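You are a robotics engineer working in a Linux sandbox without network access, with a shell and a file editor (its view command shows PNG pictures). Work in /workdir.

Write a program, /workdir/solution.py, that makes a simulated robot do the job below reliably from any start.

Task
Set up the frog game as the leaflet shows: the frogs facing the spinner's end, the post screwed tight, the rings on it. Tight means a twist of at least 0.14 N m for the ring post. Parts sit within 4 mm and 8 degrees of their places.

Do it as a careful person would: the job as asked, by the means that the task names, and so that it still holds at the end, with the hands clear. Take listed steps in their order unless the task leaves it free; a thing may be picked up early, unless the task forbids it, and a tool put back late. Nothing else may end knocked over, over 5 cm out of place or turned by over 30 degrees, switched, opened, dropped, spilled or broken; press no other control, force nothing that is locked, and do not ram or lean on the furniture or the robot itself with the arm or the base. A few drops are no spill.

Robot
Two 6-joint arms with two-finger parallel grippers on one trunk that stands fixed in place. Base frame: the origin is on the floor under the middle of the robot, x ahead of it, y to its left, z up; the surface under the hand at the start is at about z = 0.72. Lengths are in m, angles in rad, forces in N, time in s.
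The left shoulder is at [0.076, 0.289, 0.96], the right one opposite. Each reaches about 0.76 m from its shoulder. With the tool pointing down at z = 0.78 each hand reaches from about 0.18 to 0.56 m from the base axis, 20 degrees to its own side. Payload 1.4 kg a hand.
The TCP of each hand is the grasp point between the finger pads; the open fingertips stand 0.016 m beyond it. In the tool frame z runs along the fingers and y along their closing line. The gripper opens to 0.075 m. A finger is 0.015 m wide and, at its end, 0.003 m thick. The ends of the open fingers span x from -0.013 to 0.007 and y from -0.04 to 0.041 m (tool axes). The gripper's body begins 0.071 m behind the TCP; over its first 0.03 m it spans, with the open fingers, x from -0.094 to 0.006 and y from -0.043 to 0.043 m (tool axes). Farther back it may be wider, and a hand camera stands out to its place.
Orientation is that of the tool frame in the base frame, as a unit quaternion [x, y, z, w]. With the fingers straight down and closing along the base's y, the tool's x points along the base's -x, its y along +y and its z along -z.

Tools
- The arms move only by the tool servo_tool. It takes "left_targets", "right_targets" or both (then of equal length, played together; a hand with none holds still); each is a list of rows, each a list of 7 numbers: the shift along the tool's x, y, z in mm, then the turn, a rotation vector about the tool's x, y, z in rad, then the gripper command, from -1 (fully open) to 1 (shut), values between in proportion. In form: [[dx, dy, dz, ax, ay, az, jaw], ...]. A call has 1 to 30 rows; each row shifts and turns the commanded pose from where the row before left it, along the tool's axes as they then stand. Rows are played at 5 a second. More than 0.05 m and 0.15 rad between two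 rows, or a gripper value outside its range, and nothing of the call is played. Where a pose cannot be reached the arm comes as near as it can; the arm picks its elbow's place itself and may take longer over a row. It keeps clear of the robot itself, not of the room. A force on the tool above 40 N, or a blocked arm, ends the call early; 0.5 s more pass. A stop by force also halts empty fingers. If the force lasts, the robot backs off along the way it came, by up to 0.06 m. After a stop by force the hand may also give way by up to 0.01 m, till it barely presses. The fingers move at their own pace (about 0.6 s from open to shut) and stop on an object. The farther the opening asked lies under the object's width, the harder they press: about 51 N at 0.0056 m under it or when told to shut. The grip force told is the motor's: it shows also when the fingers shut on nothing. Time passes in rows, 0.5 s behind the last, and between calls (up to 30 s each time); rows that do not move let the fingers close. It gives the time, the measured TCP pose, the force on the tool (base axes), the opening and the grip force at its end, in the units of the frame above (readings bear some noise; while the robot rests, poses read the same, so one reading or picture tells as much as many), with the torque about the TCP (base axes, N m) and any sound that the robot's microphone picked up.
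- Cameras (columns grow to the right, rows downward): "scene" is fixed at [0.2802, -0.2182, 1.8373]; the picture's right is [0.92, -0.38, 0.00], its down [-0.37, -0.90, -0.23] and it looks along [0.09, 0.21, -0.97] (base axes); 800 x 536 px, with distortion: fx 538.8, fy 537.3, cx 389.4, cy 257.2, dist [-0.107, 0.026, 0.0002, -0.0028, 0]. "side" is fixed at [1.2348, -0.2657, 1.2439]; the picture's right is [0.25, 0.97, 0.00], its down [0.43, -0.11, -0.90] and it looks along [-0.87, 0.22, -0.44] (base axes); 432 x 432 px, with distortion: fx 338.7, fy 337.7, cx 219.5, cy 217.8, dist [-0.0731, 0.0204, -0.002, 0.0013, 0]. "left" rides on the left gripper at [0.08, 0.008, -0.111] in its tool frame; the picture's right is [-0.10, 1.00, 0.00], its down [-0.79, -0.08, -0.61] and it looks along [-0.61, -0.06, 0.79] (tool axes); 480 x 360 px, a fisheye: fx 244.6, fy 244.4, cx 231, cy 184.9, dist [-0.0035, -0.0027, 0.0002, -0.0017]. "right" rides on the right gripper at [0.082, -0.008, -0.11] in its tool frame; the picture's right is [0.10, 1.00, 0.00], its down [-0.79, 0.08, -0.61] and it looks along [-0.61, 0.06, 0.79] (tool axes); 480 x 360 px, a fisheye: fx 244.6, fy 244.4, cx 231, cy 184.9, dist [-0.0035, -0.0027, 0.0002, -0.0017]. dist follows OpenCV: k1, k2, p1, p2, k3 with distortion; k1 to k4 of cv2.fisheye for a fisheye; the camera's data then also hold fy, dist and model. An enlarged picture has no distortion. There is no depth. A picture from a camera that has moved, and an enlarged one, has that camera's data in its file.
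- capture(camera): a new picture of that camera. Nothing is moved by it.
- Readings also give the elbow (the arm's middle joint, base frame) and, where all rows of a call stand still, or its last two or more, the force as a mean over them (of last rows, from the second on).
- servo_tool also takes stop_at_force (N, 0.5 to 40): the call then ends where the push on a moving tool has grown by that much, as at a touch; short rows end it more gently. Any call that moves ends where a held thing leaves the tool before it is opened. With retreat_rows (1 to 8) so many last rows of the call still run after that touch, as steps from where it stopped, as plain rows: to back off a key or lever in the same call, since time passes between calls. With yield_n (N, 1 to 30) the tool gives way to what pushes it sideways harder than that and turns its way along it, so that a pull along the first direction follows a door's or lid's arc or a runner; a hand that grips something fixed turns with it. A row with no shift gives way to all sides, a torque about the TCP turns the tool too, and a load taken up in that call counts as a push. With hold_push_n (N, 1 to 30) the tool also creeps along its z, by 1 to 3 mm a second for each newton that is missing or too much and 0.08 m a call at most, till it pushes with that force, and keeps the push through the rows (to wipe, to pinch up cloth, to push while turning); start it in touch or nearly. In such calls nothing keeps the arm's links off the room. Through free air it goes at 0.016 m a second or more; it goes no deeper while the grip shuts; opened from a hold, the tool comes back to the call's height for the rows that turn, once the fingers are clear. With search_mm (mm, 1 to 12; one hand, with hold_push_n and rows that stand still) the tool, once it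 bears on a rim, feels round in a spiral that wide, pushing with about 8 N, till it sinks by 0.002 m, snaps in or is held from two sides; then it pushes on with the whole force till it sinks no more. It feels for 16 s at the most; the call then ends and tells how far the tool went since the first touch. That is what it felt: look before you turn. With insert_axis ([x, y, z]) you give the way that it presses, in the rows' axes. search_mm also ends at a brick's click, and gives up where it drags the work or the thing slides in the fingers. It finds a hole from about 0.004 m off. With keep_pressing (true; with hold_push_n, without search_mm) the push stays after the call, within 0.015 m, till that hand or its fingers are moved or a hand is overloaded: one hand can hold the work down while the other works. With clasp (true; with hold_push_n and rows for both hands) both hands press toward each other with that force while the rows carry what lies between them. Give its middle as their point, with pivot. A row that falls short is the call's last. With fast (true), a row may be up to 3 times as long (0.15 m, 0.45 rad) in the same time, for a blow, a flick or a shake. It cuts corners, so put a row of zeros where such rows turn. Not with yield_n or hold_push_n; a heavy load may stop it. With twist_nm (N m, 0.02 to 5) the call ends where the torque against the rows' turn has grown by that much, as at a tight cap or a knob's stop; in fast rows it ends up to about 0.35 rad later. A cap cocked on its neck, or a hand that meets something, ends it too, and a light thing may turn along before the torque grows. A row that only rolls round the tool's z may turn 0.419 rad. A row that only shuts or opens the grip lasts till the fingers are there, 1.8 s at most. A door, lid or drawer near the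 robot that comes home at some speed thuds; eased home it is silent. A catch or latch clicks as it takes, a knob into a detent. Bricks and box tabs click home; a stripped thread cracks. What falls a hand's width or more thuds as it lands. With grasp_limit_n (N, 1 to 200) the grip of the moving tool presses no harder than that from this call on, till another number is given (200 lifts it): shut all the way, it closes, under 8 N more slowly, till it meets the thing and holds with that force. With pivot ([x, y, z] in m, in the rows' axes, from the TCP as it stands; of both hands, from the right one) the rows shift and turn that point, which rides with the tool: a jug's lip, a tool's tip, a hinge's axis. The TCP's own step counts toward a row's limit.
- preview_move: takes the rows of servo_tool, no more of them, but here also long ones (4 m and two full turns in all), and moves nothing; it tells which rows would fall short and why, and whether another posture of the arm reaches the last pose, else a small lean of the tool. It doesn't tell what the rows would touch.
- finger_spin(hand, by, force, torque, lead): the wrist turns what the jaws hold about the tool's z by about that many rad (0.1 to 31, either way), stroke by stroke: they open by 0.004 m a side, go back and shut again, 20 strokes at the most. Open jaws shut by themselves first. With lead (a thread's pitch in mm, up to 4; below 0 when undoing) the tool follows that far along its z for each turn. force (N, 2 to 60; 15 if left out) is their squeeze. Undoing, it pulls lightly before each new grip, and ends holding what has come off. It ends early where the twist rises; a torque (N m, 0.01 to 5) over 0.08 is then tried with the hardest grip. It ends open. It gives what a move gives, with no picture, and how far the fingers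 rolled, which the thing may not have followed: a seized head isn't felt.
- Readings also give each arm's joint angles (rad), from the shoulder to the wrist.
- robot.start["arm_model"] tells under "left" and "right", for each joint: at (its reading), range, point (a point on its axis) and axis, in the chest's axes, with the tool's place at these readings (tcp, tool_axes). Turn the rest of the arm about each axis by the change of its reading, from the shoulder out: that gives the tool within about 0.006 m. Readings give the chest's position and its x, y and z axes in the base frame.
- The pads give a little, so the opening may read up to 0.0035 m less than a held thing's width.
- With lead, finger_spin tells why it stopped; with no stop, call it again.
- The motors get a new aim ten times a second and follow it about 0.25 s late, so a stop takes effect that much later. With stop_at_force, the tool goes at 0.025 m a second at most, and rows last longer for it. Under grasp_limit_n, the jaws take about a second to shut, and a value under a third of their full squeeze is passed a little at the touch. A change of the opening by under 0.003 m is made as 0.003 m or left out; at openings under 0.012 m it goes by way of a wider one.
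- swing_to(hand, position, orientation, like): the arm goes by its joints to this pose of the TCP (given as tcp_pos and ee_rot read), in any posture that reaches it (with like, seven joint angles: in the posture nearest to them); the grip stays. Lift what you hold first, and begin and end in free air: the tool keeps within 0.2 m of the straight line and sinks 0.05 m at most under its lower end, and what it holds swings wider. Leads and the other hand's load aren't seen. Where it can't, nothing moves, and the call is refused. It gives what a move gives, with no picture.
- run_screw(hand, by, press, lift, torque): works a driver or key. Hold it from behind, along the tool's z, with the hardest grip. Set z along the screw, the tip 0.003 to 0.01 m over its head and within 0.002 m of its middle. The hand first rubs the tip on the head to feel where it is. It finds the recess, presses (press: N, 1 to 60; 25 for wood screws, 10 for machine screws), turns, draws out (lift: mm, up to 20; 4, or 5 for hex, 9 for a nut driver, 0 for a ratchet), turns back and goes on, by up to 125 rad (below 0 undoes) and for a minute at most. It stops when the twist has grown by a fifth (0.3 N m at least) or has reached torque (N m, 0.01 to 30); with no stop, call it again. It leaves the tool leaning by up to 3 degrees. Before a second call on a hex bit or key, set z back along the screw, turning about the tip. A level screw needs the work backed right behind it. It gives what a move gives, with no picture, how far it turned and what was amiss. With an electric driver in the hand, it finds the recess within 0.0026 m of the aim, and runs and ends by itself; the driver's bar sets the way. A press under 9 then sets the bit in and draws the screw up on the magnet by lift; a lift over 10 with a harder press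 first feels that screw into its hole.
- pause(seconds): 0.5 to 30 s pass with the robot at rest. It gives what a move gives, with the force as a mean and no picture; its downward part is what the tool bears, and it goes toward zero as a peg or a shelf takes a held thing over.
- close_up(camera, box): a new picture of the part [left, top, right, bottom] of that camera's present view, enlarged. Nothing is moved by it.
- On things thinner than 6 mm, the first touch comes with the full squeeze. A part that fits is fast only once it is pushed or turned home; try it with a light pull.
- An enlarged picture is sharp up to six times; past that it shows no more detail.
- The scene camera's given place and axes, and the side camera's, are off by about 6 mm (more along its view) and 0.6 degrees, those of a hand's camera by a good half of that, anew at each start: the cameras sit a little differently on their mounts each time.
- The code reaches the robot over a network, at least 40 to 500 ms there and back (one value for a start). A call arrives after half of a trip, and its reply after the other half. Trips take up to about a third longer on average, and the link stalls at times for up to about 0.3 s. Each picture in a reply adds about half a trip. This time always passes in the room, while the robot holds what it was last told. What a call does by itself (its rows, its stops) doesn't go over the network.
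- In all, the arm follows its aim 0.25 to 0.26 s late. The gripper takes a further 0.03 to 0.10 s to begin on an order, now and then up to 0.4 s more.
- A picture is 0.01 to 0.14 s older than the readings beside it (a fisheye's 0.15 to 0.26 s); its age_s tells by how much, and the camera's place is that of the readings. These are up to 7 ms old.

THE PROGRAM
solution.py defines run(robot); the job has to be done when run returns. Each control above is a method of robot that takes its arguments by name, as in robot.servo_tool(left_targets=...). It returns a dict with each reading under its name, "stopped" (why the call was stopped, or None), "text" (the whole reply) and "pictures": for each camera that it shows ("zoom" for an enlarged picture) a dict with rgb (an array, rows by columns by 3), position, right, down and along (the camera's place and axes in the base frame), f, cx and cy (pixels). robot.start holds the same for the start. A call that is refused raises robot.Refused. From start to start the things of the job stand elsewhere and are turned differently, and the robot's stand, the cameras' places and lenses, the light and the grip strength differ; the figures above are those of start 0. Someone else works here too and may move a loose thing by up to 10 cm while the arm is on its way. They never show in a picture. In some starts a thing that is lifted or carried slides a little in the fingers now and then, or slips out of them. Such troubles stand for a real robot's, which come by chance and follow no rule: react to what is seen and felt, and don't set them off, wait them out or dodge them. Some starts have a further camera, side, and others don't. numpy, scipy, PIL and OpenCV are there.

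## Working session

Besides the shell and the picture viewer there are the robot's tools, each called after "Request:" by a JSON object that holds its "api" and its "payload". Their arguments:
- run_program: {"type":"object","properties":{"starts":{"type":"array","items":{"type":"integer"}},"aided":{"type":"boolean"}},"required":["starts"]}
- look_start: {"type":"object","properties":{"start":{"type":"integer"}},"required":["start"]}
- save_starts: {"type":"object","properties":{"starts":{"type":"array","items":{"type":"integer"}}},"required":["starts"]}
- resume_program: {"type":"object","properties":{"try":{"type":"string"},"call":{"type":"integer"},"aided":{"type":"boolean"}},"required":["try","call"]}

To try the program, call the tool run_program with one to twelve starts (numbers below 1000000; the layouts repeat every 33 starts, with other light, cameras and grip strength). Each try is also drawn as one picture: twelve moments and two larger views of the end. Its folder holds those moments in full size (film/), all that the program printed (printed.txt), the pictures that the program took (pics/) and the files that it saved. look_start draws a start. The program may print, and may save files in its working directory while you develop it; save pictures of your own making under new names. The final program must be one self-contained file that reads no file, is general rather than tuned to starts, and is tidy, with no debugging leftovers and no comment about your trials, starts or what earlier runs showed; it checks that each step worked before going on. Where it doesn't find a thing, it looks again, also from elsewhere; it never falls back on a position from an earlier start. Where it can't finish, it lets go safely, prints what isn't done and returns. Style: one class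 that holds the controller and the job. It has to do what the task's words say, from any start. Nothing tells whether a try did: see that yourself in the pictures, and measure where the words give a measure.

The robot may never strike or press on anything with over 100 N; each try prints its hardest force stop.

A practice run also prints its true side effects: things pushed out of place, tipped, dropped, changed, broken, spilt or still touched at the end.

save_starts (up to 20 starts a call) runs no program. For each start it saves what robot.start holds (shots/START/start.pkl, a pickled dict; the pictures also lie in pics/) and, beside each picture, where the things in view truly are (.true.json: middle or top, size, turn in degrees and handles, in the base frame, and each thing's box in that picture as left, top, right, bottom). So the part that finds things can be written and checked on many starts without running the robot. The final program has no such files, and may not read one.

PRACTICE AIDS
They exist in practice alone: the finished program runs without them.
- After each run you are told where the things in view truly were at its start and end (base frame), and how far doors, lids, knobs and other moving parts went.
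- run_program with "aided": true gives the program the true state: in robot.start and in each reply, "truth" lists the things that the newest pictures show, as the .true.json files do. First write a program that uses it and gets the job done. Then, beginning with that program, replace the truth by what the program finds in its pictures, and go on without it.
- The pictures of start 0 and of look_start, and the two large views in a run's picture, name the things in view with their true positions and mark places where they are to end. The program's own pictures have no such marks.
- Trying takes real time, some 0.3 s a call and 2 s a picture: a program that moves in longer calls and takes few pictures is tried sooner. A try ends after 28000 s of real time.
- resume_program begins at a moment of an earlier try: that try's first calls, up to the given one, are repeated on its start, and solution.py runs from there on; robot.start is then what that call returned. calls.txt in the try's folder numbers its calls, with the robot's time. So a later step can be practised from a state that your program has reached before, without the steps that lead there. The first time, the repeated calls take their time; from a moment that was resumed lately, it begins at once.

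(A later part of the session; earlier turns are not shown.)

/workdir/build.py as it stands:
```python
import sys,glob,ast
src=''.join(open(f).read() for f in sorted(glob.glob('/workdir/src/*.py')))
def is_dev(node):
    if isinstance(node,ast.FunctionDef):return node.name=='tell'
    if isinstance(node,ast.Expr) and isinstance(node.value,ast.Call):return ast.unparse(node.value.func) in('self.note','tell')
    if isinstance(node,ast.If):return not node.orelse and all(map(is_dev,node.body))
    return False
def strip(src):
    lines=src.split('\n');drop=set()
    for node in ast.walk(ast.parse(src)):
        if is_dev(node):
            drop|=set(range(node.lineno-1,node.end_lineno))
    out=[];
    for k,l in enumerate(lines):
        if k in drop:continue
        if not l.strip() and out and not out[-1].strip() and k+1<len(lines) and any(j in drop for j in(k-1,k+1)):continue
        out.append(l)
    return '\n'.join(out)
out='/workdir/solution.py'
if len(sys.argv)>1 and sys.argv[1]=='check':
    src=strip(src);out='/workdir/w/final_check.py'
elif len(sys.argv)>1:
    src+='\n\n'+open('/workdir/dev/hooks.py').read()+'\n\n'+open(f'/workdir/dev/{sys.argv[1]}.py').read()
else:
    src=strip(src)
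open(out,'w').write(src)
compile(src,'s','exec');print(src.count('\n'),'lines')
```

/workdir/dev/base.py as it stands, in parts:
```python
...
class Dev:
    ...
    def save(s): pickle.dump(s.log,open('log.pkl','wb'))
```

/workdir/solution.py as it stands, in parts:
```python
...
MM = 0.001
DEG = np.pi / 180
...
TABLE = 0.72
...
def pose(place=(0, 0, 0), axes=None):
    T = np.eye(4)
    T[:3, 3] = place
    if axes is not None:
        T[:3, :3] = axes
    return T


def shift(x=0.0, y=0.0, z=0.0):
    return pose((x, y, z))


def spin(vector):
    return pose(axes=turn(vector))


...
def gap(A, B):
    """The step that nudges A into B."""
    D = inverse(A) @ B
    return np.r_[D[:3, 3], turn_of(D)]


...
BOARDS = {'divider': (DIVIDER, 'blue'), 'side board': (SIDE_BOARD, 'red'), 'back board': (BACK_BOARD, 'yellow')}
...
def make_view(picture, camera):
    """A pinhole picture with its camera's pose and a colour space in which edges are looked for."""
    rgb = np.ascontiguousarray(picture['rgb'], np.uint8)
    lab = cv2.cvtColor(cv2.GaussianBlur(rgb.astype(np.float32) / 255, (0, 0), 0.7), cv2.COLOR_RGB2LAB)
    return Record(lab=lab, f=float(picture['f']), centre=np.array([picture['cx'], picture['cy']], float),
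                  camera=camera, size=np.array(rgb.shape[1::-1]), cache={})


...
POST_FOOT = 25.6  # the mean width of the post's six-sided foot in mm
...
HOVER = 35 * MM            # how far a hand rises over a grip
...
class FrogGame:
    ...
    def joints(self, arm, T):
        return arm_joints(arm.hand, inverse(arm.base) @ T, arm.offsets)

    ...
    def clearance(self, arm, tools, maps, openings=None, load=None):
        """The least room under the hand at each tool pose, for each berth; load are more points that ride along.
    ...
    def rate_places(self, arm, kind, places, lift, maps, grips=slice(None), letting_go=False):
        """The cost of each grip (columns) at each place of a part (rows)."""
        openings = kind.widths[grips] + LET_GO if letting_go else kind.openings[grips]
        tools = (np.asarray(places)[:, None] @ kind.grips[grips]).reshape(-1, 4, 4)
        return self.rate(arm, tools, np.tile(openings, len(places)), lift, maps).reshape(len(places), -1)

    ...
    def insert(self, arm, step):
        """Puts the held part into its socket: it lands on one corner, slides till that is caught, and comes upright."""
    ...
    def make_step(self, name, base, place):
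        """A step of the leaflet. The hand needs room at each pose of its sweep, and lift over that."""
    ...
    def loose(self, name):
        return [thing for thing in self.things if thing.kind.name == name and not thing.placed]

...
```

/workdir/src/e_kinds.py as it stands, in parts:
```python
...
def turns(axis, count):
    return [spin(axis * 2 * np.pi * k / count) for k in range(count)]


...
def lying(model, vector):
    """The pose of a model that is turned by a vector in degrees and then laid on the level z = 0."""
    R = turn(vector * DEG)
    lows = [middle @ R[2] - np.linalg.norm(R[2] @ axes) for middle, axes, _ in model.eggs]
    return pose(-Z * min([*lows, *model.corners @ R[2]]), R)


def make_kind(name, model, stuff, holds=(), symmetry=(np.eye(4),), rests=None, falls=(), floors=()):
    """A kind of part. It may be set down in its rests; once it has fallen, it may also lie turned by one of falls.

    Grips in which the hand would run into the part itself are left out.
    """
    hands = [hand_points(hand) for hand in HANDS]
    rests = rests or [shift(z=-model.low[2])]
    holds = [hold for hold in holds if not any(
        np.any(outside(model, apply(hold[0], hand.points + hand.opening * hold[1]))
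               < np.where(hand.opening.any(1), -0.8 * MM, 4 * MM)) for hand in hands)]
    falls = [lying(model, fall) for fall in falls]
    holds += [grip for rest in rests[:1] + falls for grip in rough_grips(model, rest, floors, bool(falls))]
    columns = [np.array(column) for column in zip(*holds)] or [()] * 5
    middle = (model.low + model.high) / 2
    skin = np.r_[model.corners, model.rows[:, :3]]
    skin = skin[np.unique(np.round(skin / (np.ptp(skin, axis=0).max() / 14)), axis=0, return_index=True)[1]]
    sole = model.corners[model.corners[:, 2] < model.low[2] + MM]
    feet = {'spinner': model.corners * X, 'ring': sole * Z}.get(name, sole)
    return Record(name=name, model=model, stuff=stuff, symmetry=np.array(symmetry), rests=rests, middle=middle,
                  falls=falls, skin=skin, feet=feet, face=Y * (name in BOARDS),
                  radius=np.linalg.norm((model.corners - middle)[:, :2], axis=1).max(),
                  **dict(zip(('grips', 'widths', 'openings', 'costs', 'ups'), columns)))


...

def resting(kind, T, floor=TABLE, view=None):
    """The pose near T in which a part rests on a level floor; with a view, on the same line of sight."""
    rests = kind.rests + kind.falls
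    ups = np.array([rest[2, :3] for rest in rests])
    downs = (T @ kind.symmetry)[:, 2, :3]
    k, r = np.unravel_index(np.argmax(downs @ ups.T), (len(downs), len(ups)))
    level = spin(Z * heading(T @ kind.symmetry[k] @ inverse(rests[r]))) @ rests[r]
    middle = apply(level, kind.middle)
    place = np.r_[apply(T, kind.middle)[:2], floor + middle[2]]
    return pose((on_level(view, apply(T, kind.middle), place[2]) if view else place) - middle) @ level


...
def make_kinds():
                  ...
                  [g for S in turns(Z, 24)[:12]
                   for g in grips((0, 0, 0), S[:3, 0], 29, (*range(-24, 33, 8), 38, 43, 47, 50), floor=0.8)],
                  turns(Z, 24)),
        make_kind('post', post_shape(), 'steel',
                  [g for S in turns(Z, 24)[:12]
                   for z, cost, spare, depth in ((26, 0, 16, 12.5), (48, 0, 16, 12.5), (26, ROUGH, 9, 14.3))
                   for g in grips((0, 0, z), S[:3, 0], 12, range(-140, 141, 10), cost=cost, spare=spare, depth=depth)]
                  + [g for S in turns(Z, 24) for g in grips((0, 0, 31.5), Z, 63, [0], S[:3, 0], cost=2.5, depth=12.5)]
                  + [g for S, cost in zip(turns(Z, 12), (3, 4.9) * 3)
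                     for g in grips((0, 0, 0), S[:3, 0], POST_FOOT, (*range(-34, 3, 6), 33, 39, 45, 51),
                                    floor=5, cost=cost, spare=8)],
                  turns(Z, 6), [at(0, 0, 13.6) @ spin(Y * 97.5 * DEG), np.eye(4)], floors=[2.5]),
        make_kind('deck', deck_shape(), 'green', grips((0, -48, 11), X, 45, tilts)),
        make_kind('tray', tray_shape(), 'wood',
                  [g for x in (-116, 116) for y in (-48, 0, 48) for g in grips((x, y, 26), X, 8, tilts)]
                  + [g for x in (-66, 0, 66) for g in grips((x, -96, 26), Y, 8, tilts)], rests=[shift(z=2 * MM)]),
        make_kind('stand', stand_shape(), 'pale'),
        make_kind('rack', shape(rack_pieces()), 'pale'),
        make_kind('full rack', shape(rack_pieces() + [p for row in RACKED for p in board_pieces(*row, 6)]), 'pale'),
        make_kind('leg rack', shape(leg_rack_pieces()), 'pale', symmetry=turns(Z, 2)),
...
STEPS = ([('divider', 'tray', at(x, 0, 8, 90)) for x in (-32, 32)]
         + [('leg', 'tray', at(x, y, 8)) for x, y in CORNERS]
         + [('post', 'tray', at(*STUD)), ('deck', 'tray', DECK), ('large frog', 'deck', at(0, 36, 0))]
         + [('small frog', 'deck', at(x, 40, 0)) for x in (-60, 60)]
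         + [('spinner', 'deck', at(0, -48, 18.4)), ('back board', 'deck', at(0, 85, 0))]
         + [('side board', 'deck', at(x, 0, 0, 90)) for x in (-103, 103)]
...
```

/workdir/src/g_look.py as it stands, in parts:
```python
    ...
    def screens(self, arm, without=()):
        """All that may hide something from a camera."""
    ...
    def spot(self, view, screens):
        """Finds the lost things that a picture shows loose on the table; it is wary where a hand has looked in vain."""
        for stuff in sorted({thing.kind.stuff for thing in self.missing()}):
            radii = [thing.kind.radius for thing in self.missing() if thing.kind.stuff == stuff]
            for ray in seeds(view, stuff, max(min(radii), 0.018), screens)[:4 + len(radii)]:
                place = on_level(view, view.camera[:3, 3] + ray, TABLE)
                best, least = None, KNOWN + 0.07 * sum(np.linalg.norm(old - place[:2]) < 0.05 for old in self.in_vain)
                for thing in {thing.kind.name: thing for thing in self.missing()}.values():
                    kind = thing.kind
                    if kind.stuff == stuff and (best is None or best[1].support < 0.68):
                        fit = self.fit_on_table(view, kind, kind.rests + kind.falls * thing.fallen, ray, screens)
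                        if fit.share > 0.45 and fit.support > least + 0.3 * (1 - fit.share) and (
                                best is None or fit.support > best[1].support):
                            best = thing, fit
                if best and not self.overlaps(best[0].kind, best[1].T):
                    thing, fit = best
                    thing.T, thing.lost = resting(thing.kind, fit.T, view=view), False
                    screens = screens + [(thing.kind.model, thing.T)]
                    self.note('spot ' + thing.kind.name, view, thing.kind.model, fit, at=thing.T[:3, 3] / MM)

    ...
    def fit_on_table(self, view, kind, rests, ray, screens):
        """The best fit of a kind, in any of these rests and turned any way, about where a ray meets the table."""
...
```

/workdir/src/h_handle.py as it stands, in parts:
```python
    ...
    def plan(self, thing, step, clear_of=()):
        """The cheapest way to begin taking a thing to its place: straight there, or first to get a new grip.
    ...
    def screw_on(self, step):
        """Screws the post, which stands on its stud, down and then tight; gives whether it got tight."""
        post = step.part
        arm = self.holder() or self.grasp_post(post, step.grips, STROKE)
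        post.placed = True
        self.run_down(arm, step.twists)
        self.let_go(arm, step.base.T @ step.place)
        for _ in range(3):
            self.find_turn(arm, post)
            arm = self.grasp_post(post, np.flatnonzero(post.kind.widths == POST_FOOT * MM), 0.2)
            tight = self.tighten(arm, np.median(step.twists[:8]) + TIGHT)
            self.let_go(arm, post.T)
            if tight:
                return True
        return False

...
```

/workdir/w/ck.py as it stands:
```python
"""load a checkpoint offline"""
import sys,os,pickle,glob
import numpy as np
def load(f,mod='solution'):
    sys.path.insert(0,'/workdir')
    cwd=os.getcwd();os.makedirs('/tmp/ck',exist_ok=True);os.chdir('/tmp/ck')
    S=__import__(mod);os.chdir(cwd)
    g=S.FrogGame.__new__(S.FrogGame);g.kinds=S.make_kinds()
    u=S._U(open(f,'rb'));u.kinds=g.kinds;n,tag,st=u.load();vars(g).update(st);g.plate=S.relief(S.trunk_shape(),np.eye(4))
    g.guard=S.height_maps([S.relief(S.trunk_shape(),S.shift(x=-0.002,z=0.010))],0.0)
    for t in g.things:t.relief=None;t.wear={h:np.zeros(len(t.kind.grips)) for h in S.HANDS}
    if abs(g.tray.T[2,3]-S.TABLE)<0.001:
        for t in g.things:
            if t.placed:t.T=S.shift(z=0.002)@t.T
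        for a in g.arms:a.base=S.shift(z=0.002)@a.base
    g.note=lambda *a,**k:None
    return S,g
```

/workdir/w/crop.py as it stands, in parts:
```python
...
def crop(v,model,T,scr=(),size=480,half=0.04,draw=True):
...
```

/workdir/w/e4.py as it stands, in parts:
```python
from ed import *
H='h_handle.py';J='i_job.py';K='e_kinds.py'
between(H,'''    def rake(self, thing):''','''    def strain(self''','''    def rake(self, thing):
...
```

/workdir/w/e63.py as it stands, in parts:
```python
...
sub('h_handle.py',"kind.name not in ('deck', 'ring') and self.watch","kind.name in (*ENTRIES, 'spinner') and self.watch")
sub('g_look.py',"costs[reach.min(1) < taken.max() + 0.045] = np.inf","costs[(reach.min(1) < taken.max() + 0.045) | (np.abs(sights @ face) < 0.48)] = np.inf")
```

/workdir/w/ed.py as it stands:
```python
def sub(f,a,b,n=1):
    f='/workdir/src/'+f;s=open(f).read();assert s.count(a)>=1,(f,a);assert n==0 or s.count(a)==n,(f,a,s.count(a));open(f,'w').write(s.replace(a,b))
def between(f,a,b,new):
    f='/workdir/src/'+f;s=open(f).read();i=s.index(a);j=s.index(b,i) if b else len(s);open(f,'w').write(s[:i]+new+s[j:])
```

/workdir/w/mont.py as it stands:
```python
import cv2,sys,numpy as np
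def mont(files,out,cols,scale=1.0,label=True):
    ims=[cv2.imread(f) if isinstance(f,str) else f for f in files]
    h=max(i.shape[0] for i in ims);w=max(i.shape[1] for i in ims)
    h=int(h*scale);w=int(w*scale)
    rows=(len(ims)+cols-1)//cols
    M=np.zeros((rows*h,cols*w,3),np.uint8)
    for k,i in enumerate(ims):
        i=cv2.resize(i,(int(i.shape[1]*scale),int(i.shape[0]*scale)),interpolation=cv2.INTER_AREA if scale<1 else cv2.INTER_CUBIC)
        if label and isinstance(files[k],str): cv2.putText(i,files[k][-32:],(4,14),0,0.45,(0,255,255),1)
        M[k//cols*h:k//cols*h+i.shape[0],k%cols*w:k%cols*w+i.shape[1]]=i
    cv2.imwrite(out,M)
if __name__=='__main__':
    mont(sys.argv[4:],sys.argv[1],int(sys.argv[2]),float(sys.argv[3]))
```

View /workdir/runs/069_start69/film.png

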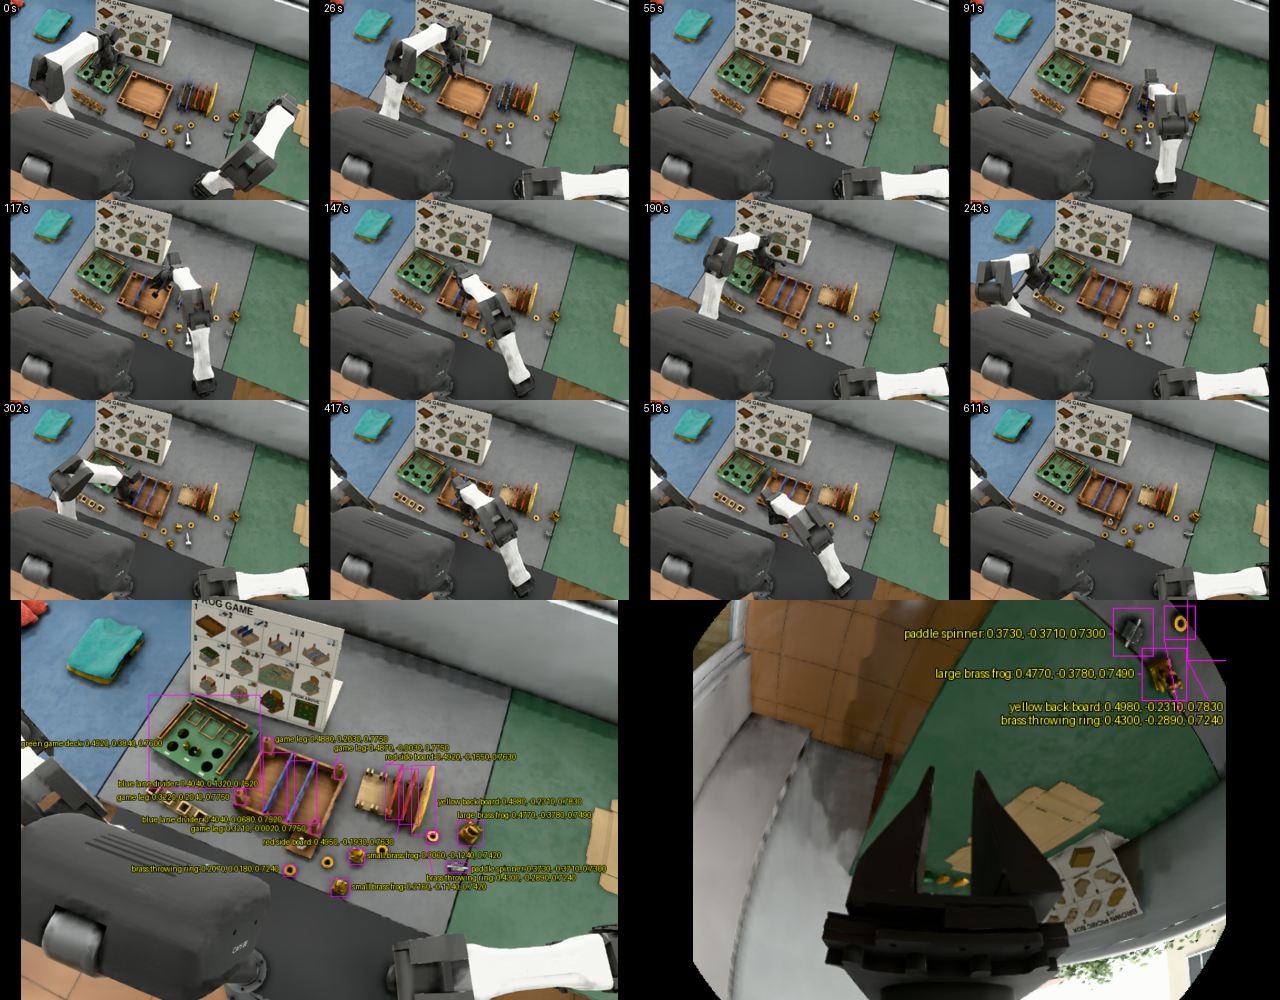

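View /workdir/runs/069_start61/film.png

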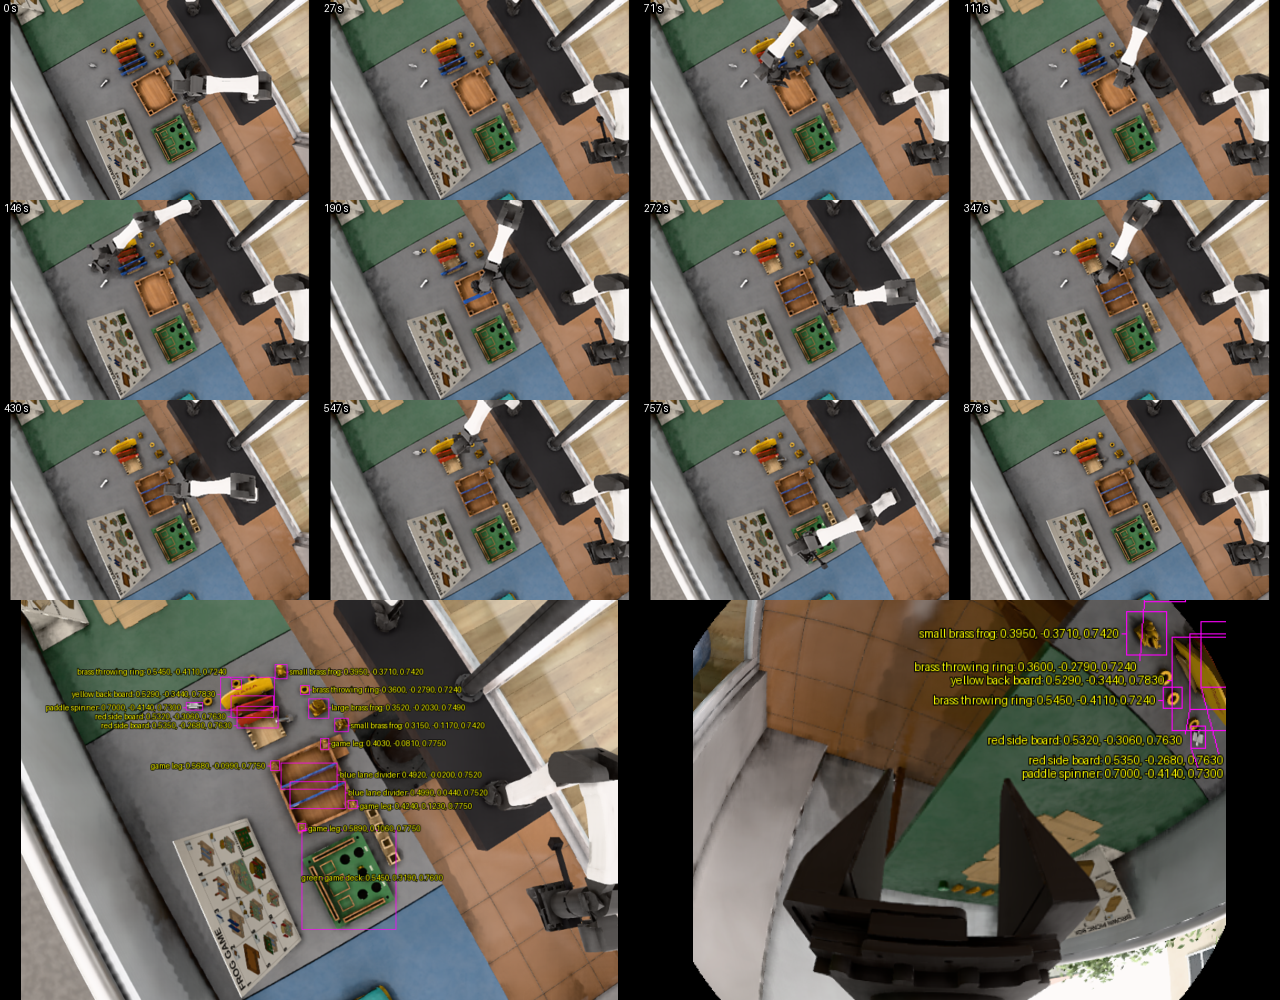

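```bash
cd /workdir && ls runs/*_start36/ck_*_[67]_* runs/*_start3/ck_*_[67]_* 2>/dev/null | tail -4; cat > w/an69.py <<'E'
import sys,glob,time;sys.path.insert(0,'/workdir/w')
from ck import *
f=sorted(glob.glob('/workdir/runs/*_start36/ck_*_7_*.pkl')+glob.glob('/workdir/runs/*_start3/ck_*_7_*.pkl'))[-1];print(f)
S,g=load(f,'soldev')
from soldev import *
post=[t for t in g.things if t.kind.name=='post'][0];k=post.kind
for t in g.things:
    if t.T[0,3]<0.36:print(t.kind.name,(t.T[:3,3]*1e3).round())
print([ (a.offsets.round(3),gap(np.eye(4),a.base).round(3)) for a in g.arms])
grips=np.flatnonzero(k.widths==POST_FOOT*MM);T0=pose(post.T[:3,3])
rng=np.random.default_rng(0)
for n in range(8):
  row=[]
  if n:
    for a in g.arms:a.offsets=rng.normal(0,1,6)*[0.005,0.01,0.005,0.05,0.03,0.05]
  for yaw in range(0,60,6):
    post.T=T0@spin(Z*yaw*DEG)
    places, maps = [post.T @ spin(-Z * angle) for angle in np.linspace(0, 0.2, 3)], g.maps([post])
    c=np.array([g.rate_places(arm,k,places,HOVER,maps,grips).max(0) for arm in g.arms])
    row.append('%d/%d'%tuple(np.isfinite(c).sum(1)))
  print(row)
post.T=T0@spin(Z*10*DEG);tools=post.T@k.grips[grips]
for arm in g.arms:
    q,r0=g.joints(arm,tools);r1=g.joints(arm,shift(z=HOVER)@tools)[1];r=np.minimum(r0,r1);cl=g.clearance(arm,tools,maps,k.openings[grips])[0]
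    for i in np.argsort(-np.minimum(r-0.04,cl*10))[:8]:
        print(arm.hand,'cost',k.costs[grips[i]],'z',tools[i,:3,2].round(2),'x',tools[i,:3,0].round(2),'room',r0[i].round(2),r1[i].round(2),'clear',(cl[i]*1e3).round(),q[i].round(2))
E
cp solution.py old/final_069.py; python3 build.py p3; cp solution.py soldev.py; cp old/final_069.py solution.py; OMP_NUM_THREADS=1 python3 w/an69.py 2>&1 | cut -c1-220; python3 w/mont.py w/m1.png 4 0.7 runs/069_start69/pics/{239,246,314,317}_zoom.png; ls runs/069_start61/pics | grep png | tr '\n' ' ' | cut -c400-1600; grep -c . runs/069_start61/calls.txt; awk 'NR>205 && NR<262 {printf "%s %s %s; ",$1,$2,$4}' runs/069_start61/calls.txt
```

```text
runs/041_start3/ck_0207_6_413.40.pkl
runs/041_start3/ck_0310_7_646.20.pkl
runs/059_start36/ck_0165_6_331.90.pkl
runs/059_start36/ck_0289_7_622.50.pkl
2656 lines
/workdir/runs/059_start36/ck_0289_7_622.50.pkl
leg rack [264. 364. 720.]
leg [333.  -7. 730.]
leg [331. 199. 730.]
post [290.   6. 730.]
small frog [ 229. -117.  720.]
small frog [ 319. -126.  720.]
ring [220.  15. 720.]
ring [275. -64. 720.]
ring [ 357. -181.  720.]
[(array([ 0.02,  0.01, -0.  , -0.08, -0.01,  0.07]), array([-0.  ,  0.  ,  0.  ,  0.  , -0.01,  0.  ])), (array([ 0.01,  0.01,  0.  ,  0.04, -0.02, -0.02]), array([ 0.04, -0.01, -0.  , -0.01, -0.01,  0.  ]))]
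['4/0', '3/0', '2/0', '1/0', '3/0', '4/0', '3/0', '2/0', '1/0', '3/0']
['4/0', '3/0', '2/0', '1/0', '4/0', '4/0', '3/0', '2/0', '1/0', '4/0']
['4/0', '3/0', '2/0', '1/0', '4/0', '4/0', '3/0', '2/0', '1/0', '4/0']
['4/0', '3/0', '2/0', '1/0', '4/0', '4/0', '3/0', '2/0', '1/0', '4/0']
['4/0', '3/0', '2/0', '1/0', '3/0', '4/0', '3/0', '2/0', '1/0', '3/0']
['4/0', '3/0', '2/0', '1/0', '4/0', '4/0', '3/0', '2/0', '1/0', '4/0']
['4/0', '3/0', '2/0', '1/0', '4/0', '4/0', '3/0', '2/0', '1/0', '4/0']
['4/0', '3/0', '2/0', '1/0', '4/0', '4/0', '3/0', '2/0', '1/0', '4/0']
left cost 3.0 z [ 0.05  0.04 -1.  ] x [0.76 0.64 0.07] room 0.55 0.54 clear 5.0 [-1.03  0.75  1.8   0.67  0.08 -1.47]
left cost 4.9 z [ 0.45 -0.54 -0.71] x [-0.45  0.54 -0.71] room 0.51 0.52 clear 3.0 [-0.88  0.54  2.52 -0.64  0.02 -0.03]
left cost 4.9 z [ 0.07  0.01 -1.  ] x [0.98 0.17 0.07] room 0.06 0.06 clear 5.0 [-1.02  0.66  1.97  0.55  0.07 -2.  ]
left cost 4.9 z [ 0.16  0.44 -0.88] x [0.3  0.83 0.47] room 0.3 0.24 clear 2.0 [-1.12  1.14  1.19  1.22  0.35 -0.8 ]
left cost 4.9 z [ 0.4  -0.48 -0.78] x [-0.5   0.6  -0.63] room 0.61 0.62 clear 2.0 [-0.88  0.52  2.43 -0.41  0.01 -0.04]
left cost 4.9 z [-0.03 -0.01 -1.  ] x [ 0.98  0.17 -0.03] room 0.01 0.01 clear 5.0 [-0.97  0.68  1.92  0.63 -0.02 -2.05]
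left cost 4.9 z [ 0.13  0.35 -0.93] x [0.32 0.87 0.37] room 0.35 0.35 clear -3.0 [-1.09  1.05  1.32  1.1   0.29 -0.84]
left cost 3.0 z [ 0.12 -0.7  -0.71] x [-0.12  0.7  -0.71] room 0.61 0.62 clear -4.0 [-0.73  0.55  2.43 -0.44 -0.45 -0.55]
right cost 4.9 z [-0.02  0.03 -1.  ] x [ 0.64 -0.77 -0.03] room 0.54 0.53 clear -0.0 [1.08 0.7  1.8  0.64 0.06 1.24]
right cost 4.9 z [ 0.24  0.66 -0.71] x [-0.24 -0.66 -0.71] room 0.52 0.53 clear -3.0 [ 0.91  0.49  2.53 -0.63  0.24  0.27]
right cost 3.0 z [ 0.07 -0.37 -0.93] x [ 0.16 -0.91  0.37] room 0.29 0.25 clear -3.0 [ 1.15  1.09  1.18  1.2  -0.19  0.62]
right cost 3.0 z [ 0.08 -0.46 -0.88] x [ 0.15 -0.87  0.47] room 0.17 0.1 clear -4.0 [ 1.17  1.21  1.    1.36 -0.23  0.58]
right cost 3.0 z [ 0.05 -0.27 -0.96] x [ 0.17 -0.95  0.28] room 0.36 0.35 clear -4.0 [ 1.13  0.99  1.33  1.06 -0.13  0.66]
right cost 3.0 z [ 0.03 -0.17 -0.98] x [ 0.17 -0.97  0.17] room 0.41 0.4 clear -5.0 [ 1.1   0.9   1.47  0.92 -0.08  0.69]
right cost 3.0 z [ 0.01 -0.07 -1.  ] x [ 0.17 -0.98  0.07] room 0.46 0.45 clear -6.0 [ 1.08  0.82  1.6   0.79 -0.02  0.72]
right cost 4.9 z [ 0.22  0.59 -0.78] x [-0.27 -0.73 -0.63] room 0.61 0.63 clear -8.0 [ 0.93  0.47  2.44 -0.41  0.21  0.28]
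m.png 087_zoom.png 095_zoom.png 109_zoom.png 112_zoom.png 114_zoom.png 124_zoom.png 137_zoom.png 140_zoom.png 148_zoom.png 162_zoom.png 166_zoom.png 173_zoom.png 186_zoom.png 189_zoom.png 196_zoom.png 211_zoom.png 213_zoom.png 222_zoom.png 233_zoom.png 236_zoom.png 248_zoom.png 251_zoom.png 258_zoom.png 266_zoom.png 272_zoom.png 278_zoom.png 281_zoom.png 294_zoom.png 297_zoom.png 300_zoom.png 302_zoom.png 305_zoom.png 307_zoom.png 308_zoom.png 309_zoom.png 310_zoom.png 312_zoom.png 313_zoom.png 314_zoom.png 316_zoom.png 318_zoom.png 319_zoom.png 320_zoom.png 321_zoom.png 322_zoom.png 323_zoom.png 326_zoom.png 328_zoom.png 331_zoom.png 332_zoom.png 333_zoom.png 335_zoom.png 337_zoom.png 341_zoom.png 342_zoom.png 343_zoom.png 345_zoom.png 347_zoom.png 350_zoom.png 351_zoom.png 352_zoom.png 354_zoom.png 357_zoom.png 359_zoom.png 361_zoom.png 363_zoom.png 365_zoom.png 367_zoom.png 368_zoom.png 369_zoom.png 372_zoom.png 374_zoom.png 376_zoom.png 378_zoom.png 380_zoom.png 382_zoom.png 385_zoom.png 386_zoom.png 387_zoom.png 390_zoom.png 392_zoom.png 394_zoom.png 396_zoom.png 398_zoom.png 400_zoom.png 403_zoom.png 404_zoom.png 405_zoom.png 408_zoom.png 410_zoom.png 412_zoom.png 414_zoom.png
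372
206 465.0 servo_tool; 207 471.5 servo_tool; 208 473.6 servo_tool; 209 474.9 servo_tool; 210 477.9 servo_tool; 211 478.3 close_up; 212 486.4 servo_tool; 213 486.8 close_up; 214 488.8 servo_tool; 215 490.7 servo_tool; 216 491.9 servo_tool; 217 493.2 servo_tool; 218 495.1 servo_tool; 219 500.9 servo_tool; 220 501.2 close_up; 221 502.9 servo_tool; 222 504.8 servo_tool; 223 506.1 servo_tool; 224 507.4 servo_tool; 225 509.2 servo_tool; 226 515.2 servo_tool; 227 515.5 close_up; 228 517.1 servo_tool; 229 518.9 servo_tool; 230 520.4 servo_tool; 231 523.1 servo_tool; 232 527.1 servo_tool; 233 527.5 close_up; 234 529.5 servo_tool; 235 531.1 servo_tool; 236 532.6 servo_tool; 237 534.5 servo_tool; 238 540.7 servo_tool; 239 541.1 close_up; 240 546.9 servo_tool; 241 547.3 close_up; 242 549.0 servo_tool; 243 550.9 servo_tool; 244 552.1 servo_tool; 245 553.4 servo_tool; 246 554.7 servo_tool; 247 556.0 servo_tool; 248 557.2 servo_tool; 249 559.9 servo_tool; 250 564.0 servo_tool; 251 565.1 swing_to; 252 567.0 pause; 253 571.2 servo_tool; 254 571.6 close_up; 255 578.4 servo_tool; 256 578.7 close_up; 257 580.9 pause; 258 585.5 servo_tool; 259 585.8 close_up; 260 593.6 servo_tool; 261 594.0 close_up; 
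```

View /workdir/w/m1.png

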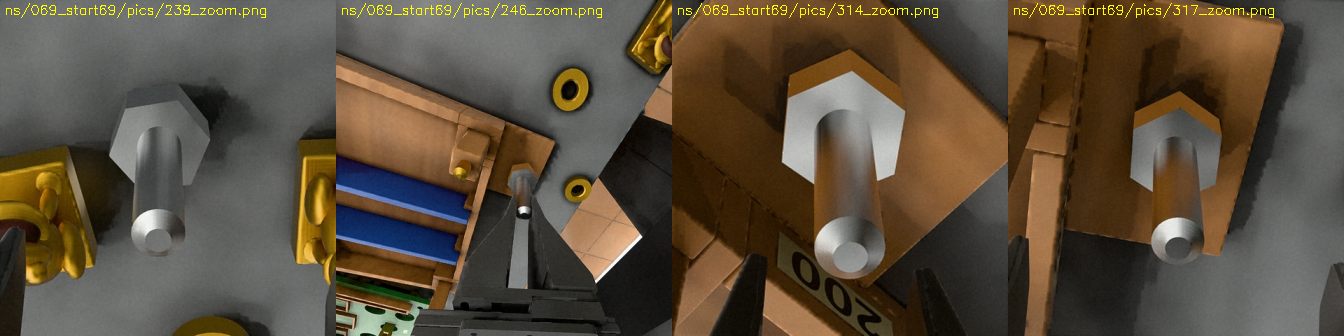

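```bash
cd /workdir && python3 w/mont.py w/m1.png 4 0.65 runs/069_start61/pics/{251,258,266,272,278,281,294,297}_zoom.png; ls runs/069_start61/film | tr '\n' ' '; python3 - <<'E'
import json
for n in (251,258,266,272,278,281,294,297):
    d=json.load(open(f'/workdir/runs/069_start61/pics/{n}_zoom.json'));print(n,{k:d[k] for k in d if k in('position','along','time','clock','time_s')})
from PIL import Image
import glob
fs=sorted(glob.glob('/workdir/runs/069_start61/film/*'))
ims=[Image.open(f) for f in (fs[-3],fs[-1])];print(ims[0].size)
W,H=ims[0].size;o=Image.new('RGB',(1400,700))
for k,im in enumerate(ims):o.paste(im.crop((int(W*.25),int(H*.08),int(W*.6),int(H*.08)+int(W*.35))).resize((700,700),Image.BICUBIC),(700*k,0))
o.save('/workdir/w/m2.png')
E
```

```text
00_0s.png 01_27s.png 02_71s.png 03_111s.png 04_146s.png 05_190s.png 06_272s.png 07_347s.png 08_430s.png 09_547s.png 10_757s.png 11_878s.png 251 {'position': [0.5519, -0.2347, 0.7897], 'along': [0.8825, 0.4431, -0.1577]}
258 {'position': [0.5543, -0.2379, 0.78], 'along': [0.8888, 0.4496, -0.0894]}
266 {'position': [0.5659, -0.1624, 0.7833], 'along': [0.9955, -0.0194, -0.0932]}
272 {'position': [0.2951, -0.2326, 0.7704], 'along': [0.8918, -0.444, -0.0872]}
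278 {'position': [0.3116, -0.279, 0.8622], 'along': [0.7526, -0.074, -0.6543]}
281 {'position': [0.3086, -0.2279, 0.8428], 'along': [0.7399, -0.4278, -0.5191]}
294 {'position': [0.3908, -0.2342, 1.03], 'along': [0.2543, -0.1156, -0.9602]}
297 {'position': [0.3345, -0.216, 0.8505], 'along': [0.8087, 0.0102, -0.5882]}
(640, 400)
```

View /workdir/w/m1.png

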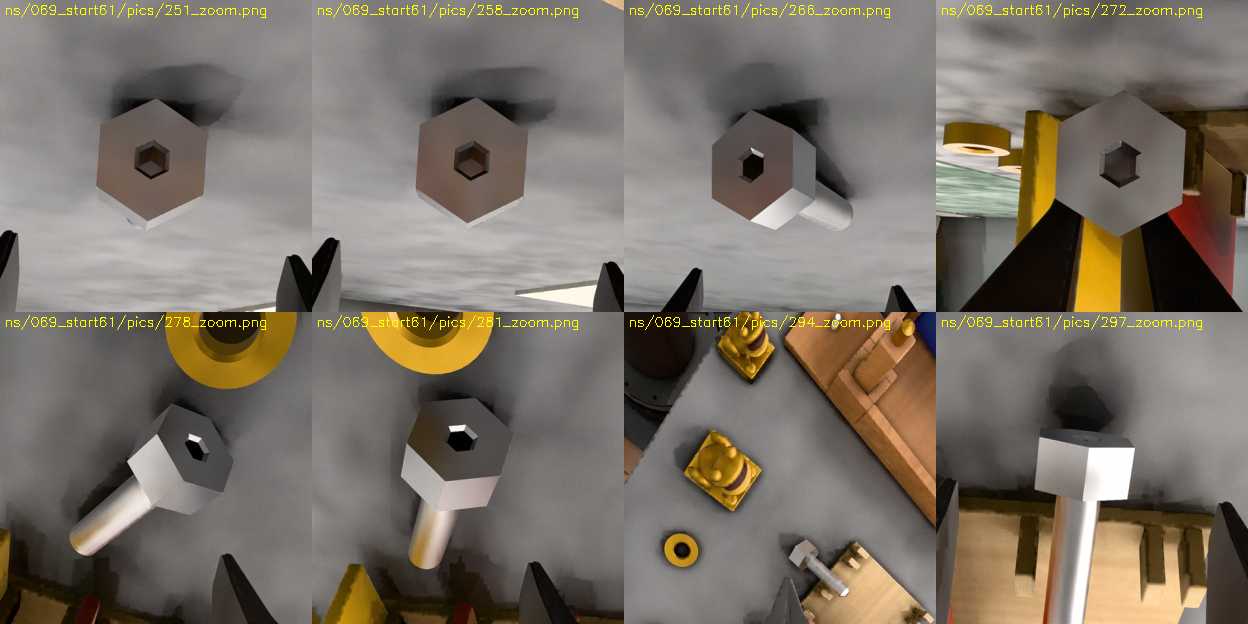

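View /workdir/w/m2.png

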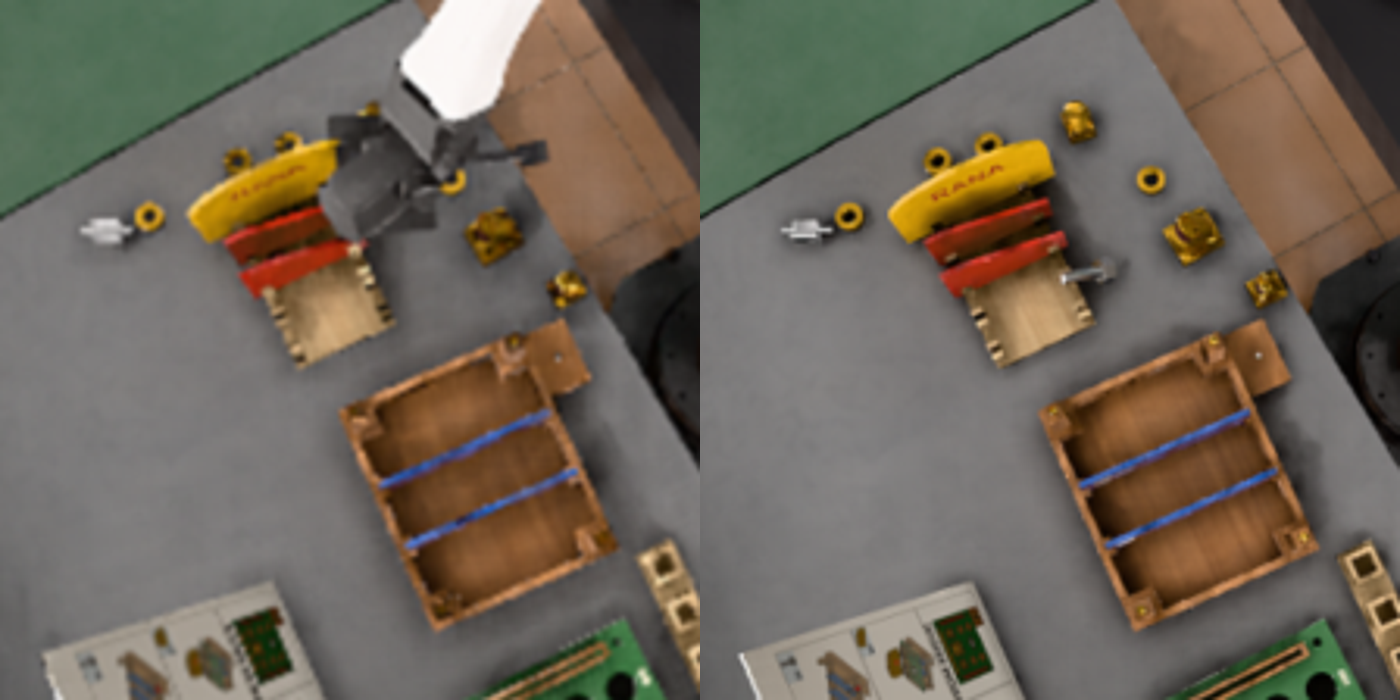

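```bash
cd /workdir/w && cat > e5.py <<'E'
from ed import *
H='h_handle.py';K='e_kinds.py';G='g_look.py'
sub(K,'''[g for S, cost in zip(turns(Z, 12), (3, 4.9) * 3)''','''[g for S, cost in zip(turns(Z, 36), (3, 4.2, 4.7, 4.9, 4.7, 4.2) * 3)''')
sub(H,'''POST_FOOT * MM), 0.2)''','''POST_FOOT * MM), 0.12)''')
sub(K,'''rests=None, falls=(), floors=()):
    """A kind of part. It may be set down in its rests; once it has fallen, it may also lie turned by one of falls.

    Grips in which''','''rests=None, falls=(), floors=(), leans=()):
    """A kind of part. It may be set down in its rests; once it has fallen, it may also lie turned by one of falls
    or, propped on something, by one of leans.

    Grips in which''')
sub(K,'''falls=falls, skin=skin, feet=feet, face=Y * (name in BOARDS),
                  radius''','''falls=falls, leans=[lying(model, lean) for lean in leans], skin=skin, feet=feet,
                  face=Y * (name in BOARDS), radius''')
sub(K,'''def resting(kind, T, floor=TABLE, view=None):
    """The pose near T in which a part rests on a level floor; with a view, on the same line of sight."""
    rests = kind.rests + kind.falls
''','''def resting(kind, T, floor=TABLE, view=None, leans=()):
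    """The pose near T in which a part rests or leans on a level floor; with a view, on the same line of sight."""
    rests = [*kind.rests, *kind.falls, *leans]
''')
sub(K,'''np.eye(4)], floors=[2.5]),''','''np.eye(4)], floors=[2.5],
                  leans=[angle * Y for angle in range(52, 89, 6)]),''')
sub(G,'''fit = self.fit_on_table(view, kind, kind.rests + kind.falls * thing.fallen, ray, screens)
''','''poses = kind.rests + (kind.falls + kind.leans) * thing.fallen
                        fit = self.fit_on_table(view, kind, poses, ray, screens)
''')
sub(G,'''thing.T, thing.lost = resting(thing.kind, fit.T, view=view), False
''','''thing.T = resting(thing.kind, fit.T, view=view, leans=thing.kind.leans * thing.fallen)
                    thing.lost = False
''')
E
python3 e5.py; cd ..; python3 build.py p3; cp solution.py soldev.py; cp old/final_069.py solution.py; sed -i 's/np.linspace(0, 0.2, 3)/np.linspace(0, 0.12, 3)/; s/for a in g.arms:a.offsets=rng.normal(0,1,6)\*\[0.005,0.01,0.005,0.05,0.03,0.05\]/for a in g.arms:a.offsets=rng.normal(0,1,6)*[0.005,0.01,0.005,0.05,0.03,0.05];a.base=shift(x=0.013+n*0.005)/; /^post.T=T0@spin(Z\*10/,$d' w/an69.py; cat > w/an61.py <<'E'
import sys,glob,time,json;sys.path.insert(0,'/workdir/w')
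from ck import *
from PIL import Image
S,g=load(glob.glob('/workdir/runs/066_start28/ck_*_6_*.pkl')[0],'soldev')
from soldev import *
post=g.loose('post')[0];k=post.kind;T0=post.T
P='/workdir/runs/069_start61/pics/'
for n in (294,297,300,302,305):
    d=json.load(open(P+f'{n}_zoom.json'));d['rgb']=np.array(Image.open(P+f'{n}_zoom.png').convert('RGB'))
    view=make_view(d);post.lost=post.fallen=True;t=time.time();got=[]
    g.note=lambda tag,v,m,fit,**kw:got.append(round(fit.support,2))
    g.spot(view,g.screens(None))
    print(n,np.round(d['position'],2),'lost' if post.lost else ((post.T[:3,3]*1e3).round(),np.degrees(np.arccos(post.T[2,2])).round(),got),round(time.time()-t,1))
    if not post.lost:
        step=g.make_step(*STEPS[6]);p=g.plan(post,step);print('   plan',p.cost,p.rest is not None,k.costs[p.grip],(post.T@k.grips[p.grip])[:3,2])
E
(OMP_NUM_THREADS=1 timeout 100 python3 w/an69.py 2>&1 | tail -8 | cut -c1-200 > w/o69.txt &  OMP_NUM_THREADS=1 timeout 100 python3 w/an61.py 2>&1 | cut -c1-200 | tail -20; wait); cat w/o69.txt
```

```text
2660 lines
294 [ 0.39 -0.23  1.03] (array([ 441., -214.,  732.]), np.float64(58.0), [0.91]) 0.8
   plan 6.12242869269408 True 0.0 [ 0.03 -0.   -1.  ]
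297 [ 0.33 -0.22  0.85] lost 1.1
300 [ 0.48 -0.25  1.03] (array([ 441., -213.,  732.]), np.float64(58.0), [0.92]) 0.9
   plan 6.122122279046119 True 0.0 [ 0.03 -0.   -1.  ]
302 [ 0.34 -0.2   0.84] lost 1.2
305 [ 0.4  -0.17  0.96] (array([ 442., -216.,  732.]), np.float64(58.0), [0.81]) 0.9
   plan 6.344257573218502 True 0.0 [-0.01 -0.22 -0.97]
['11/0', '10/0', '13/0', '11/0', '12/0', '11/0', '10/0', '13/0', '11/0', '12/0']
['1/0', '0/0', '1/0', '0/0', '2/0', '1/0', '0/0', '1/0', '0/0', '2/0']
['1/0', '0/0', '0/0', '0/0', '0/0', '1/0', '0/0', '0/0', '0/0', '0/0']
['0/0', '0/0', '0/0', '0/0', '0/0', '0/0', '0/0', '0/0', '0/0', '0/0']
['1/0', '0/0', '0/0', '0/0', '0/0', '1/0', '0/0', '0/0', '0/0', '0/0']
['0/0', '0/0', '0/0', '0/0', '0/0', '0/0', '0/0', '0/0', '0/0', '0/0']
['0/0', '0/0', '0/0', '0/0', '0/0', '0/0', '0/0', '0/0', '0/0', '0/0']
['0/0', '0/0', '0/0', '0/0', '0/0', '0/0', '0/0', '0/0', '0/0', '0/0']
```

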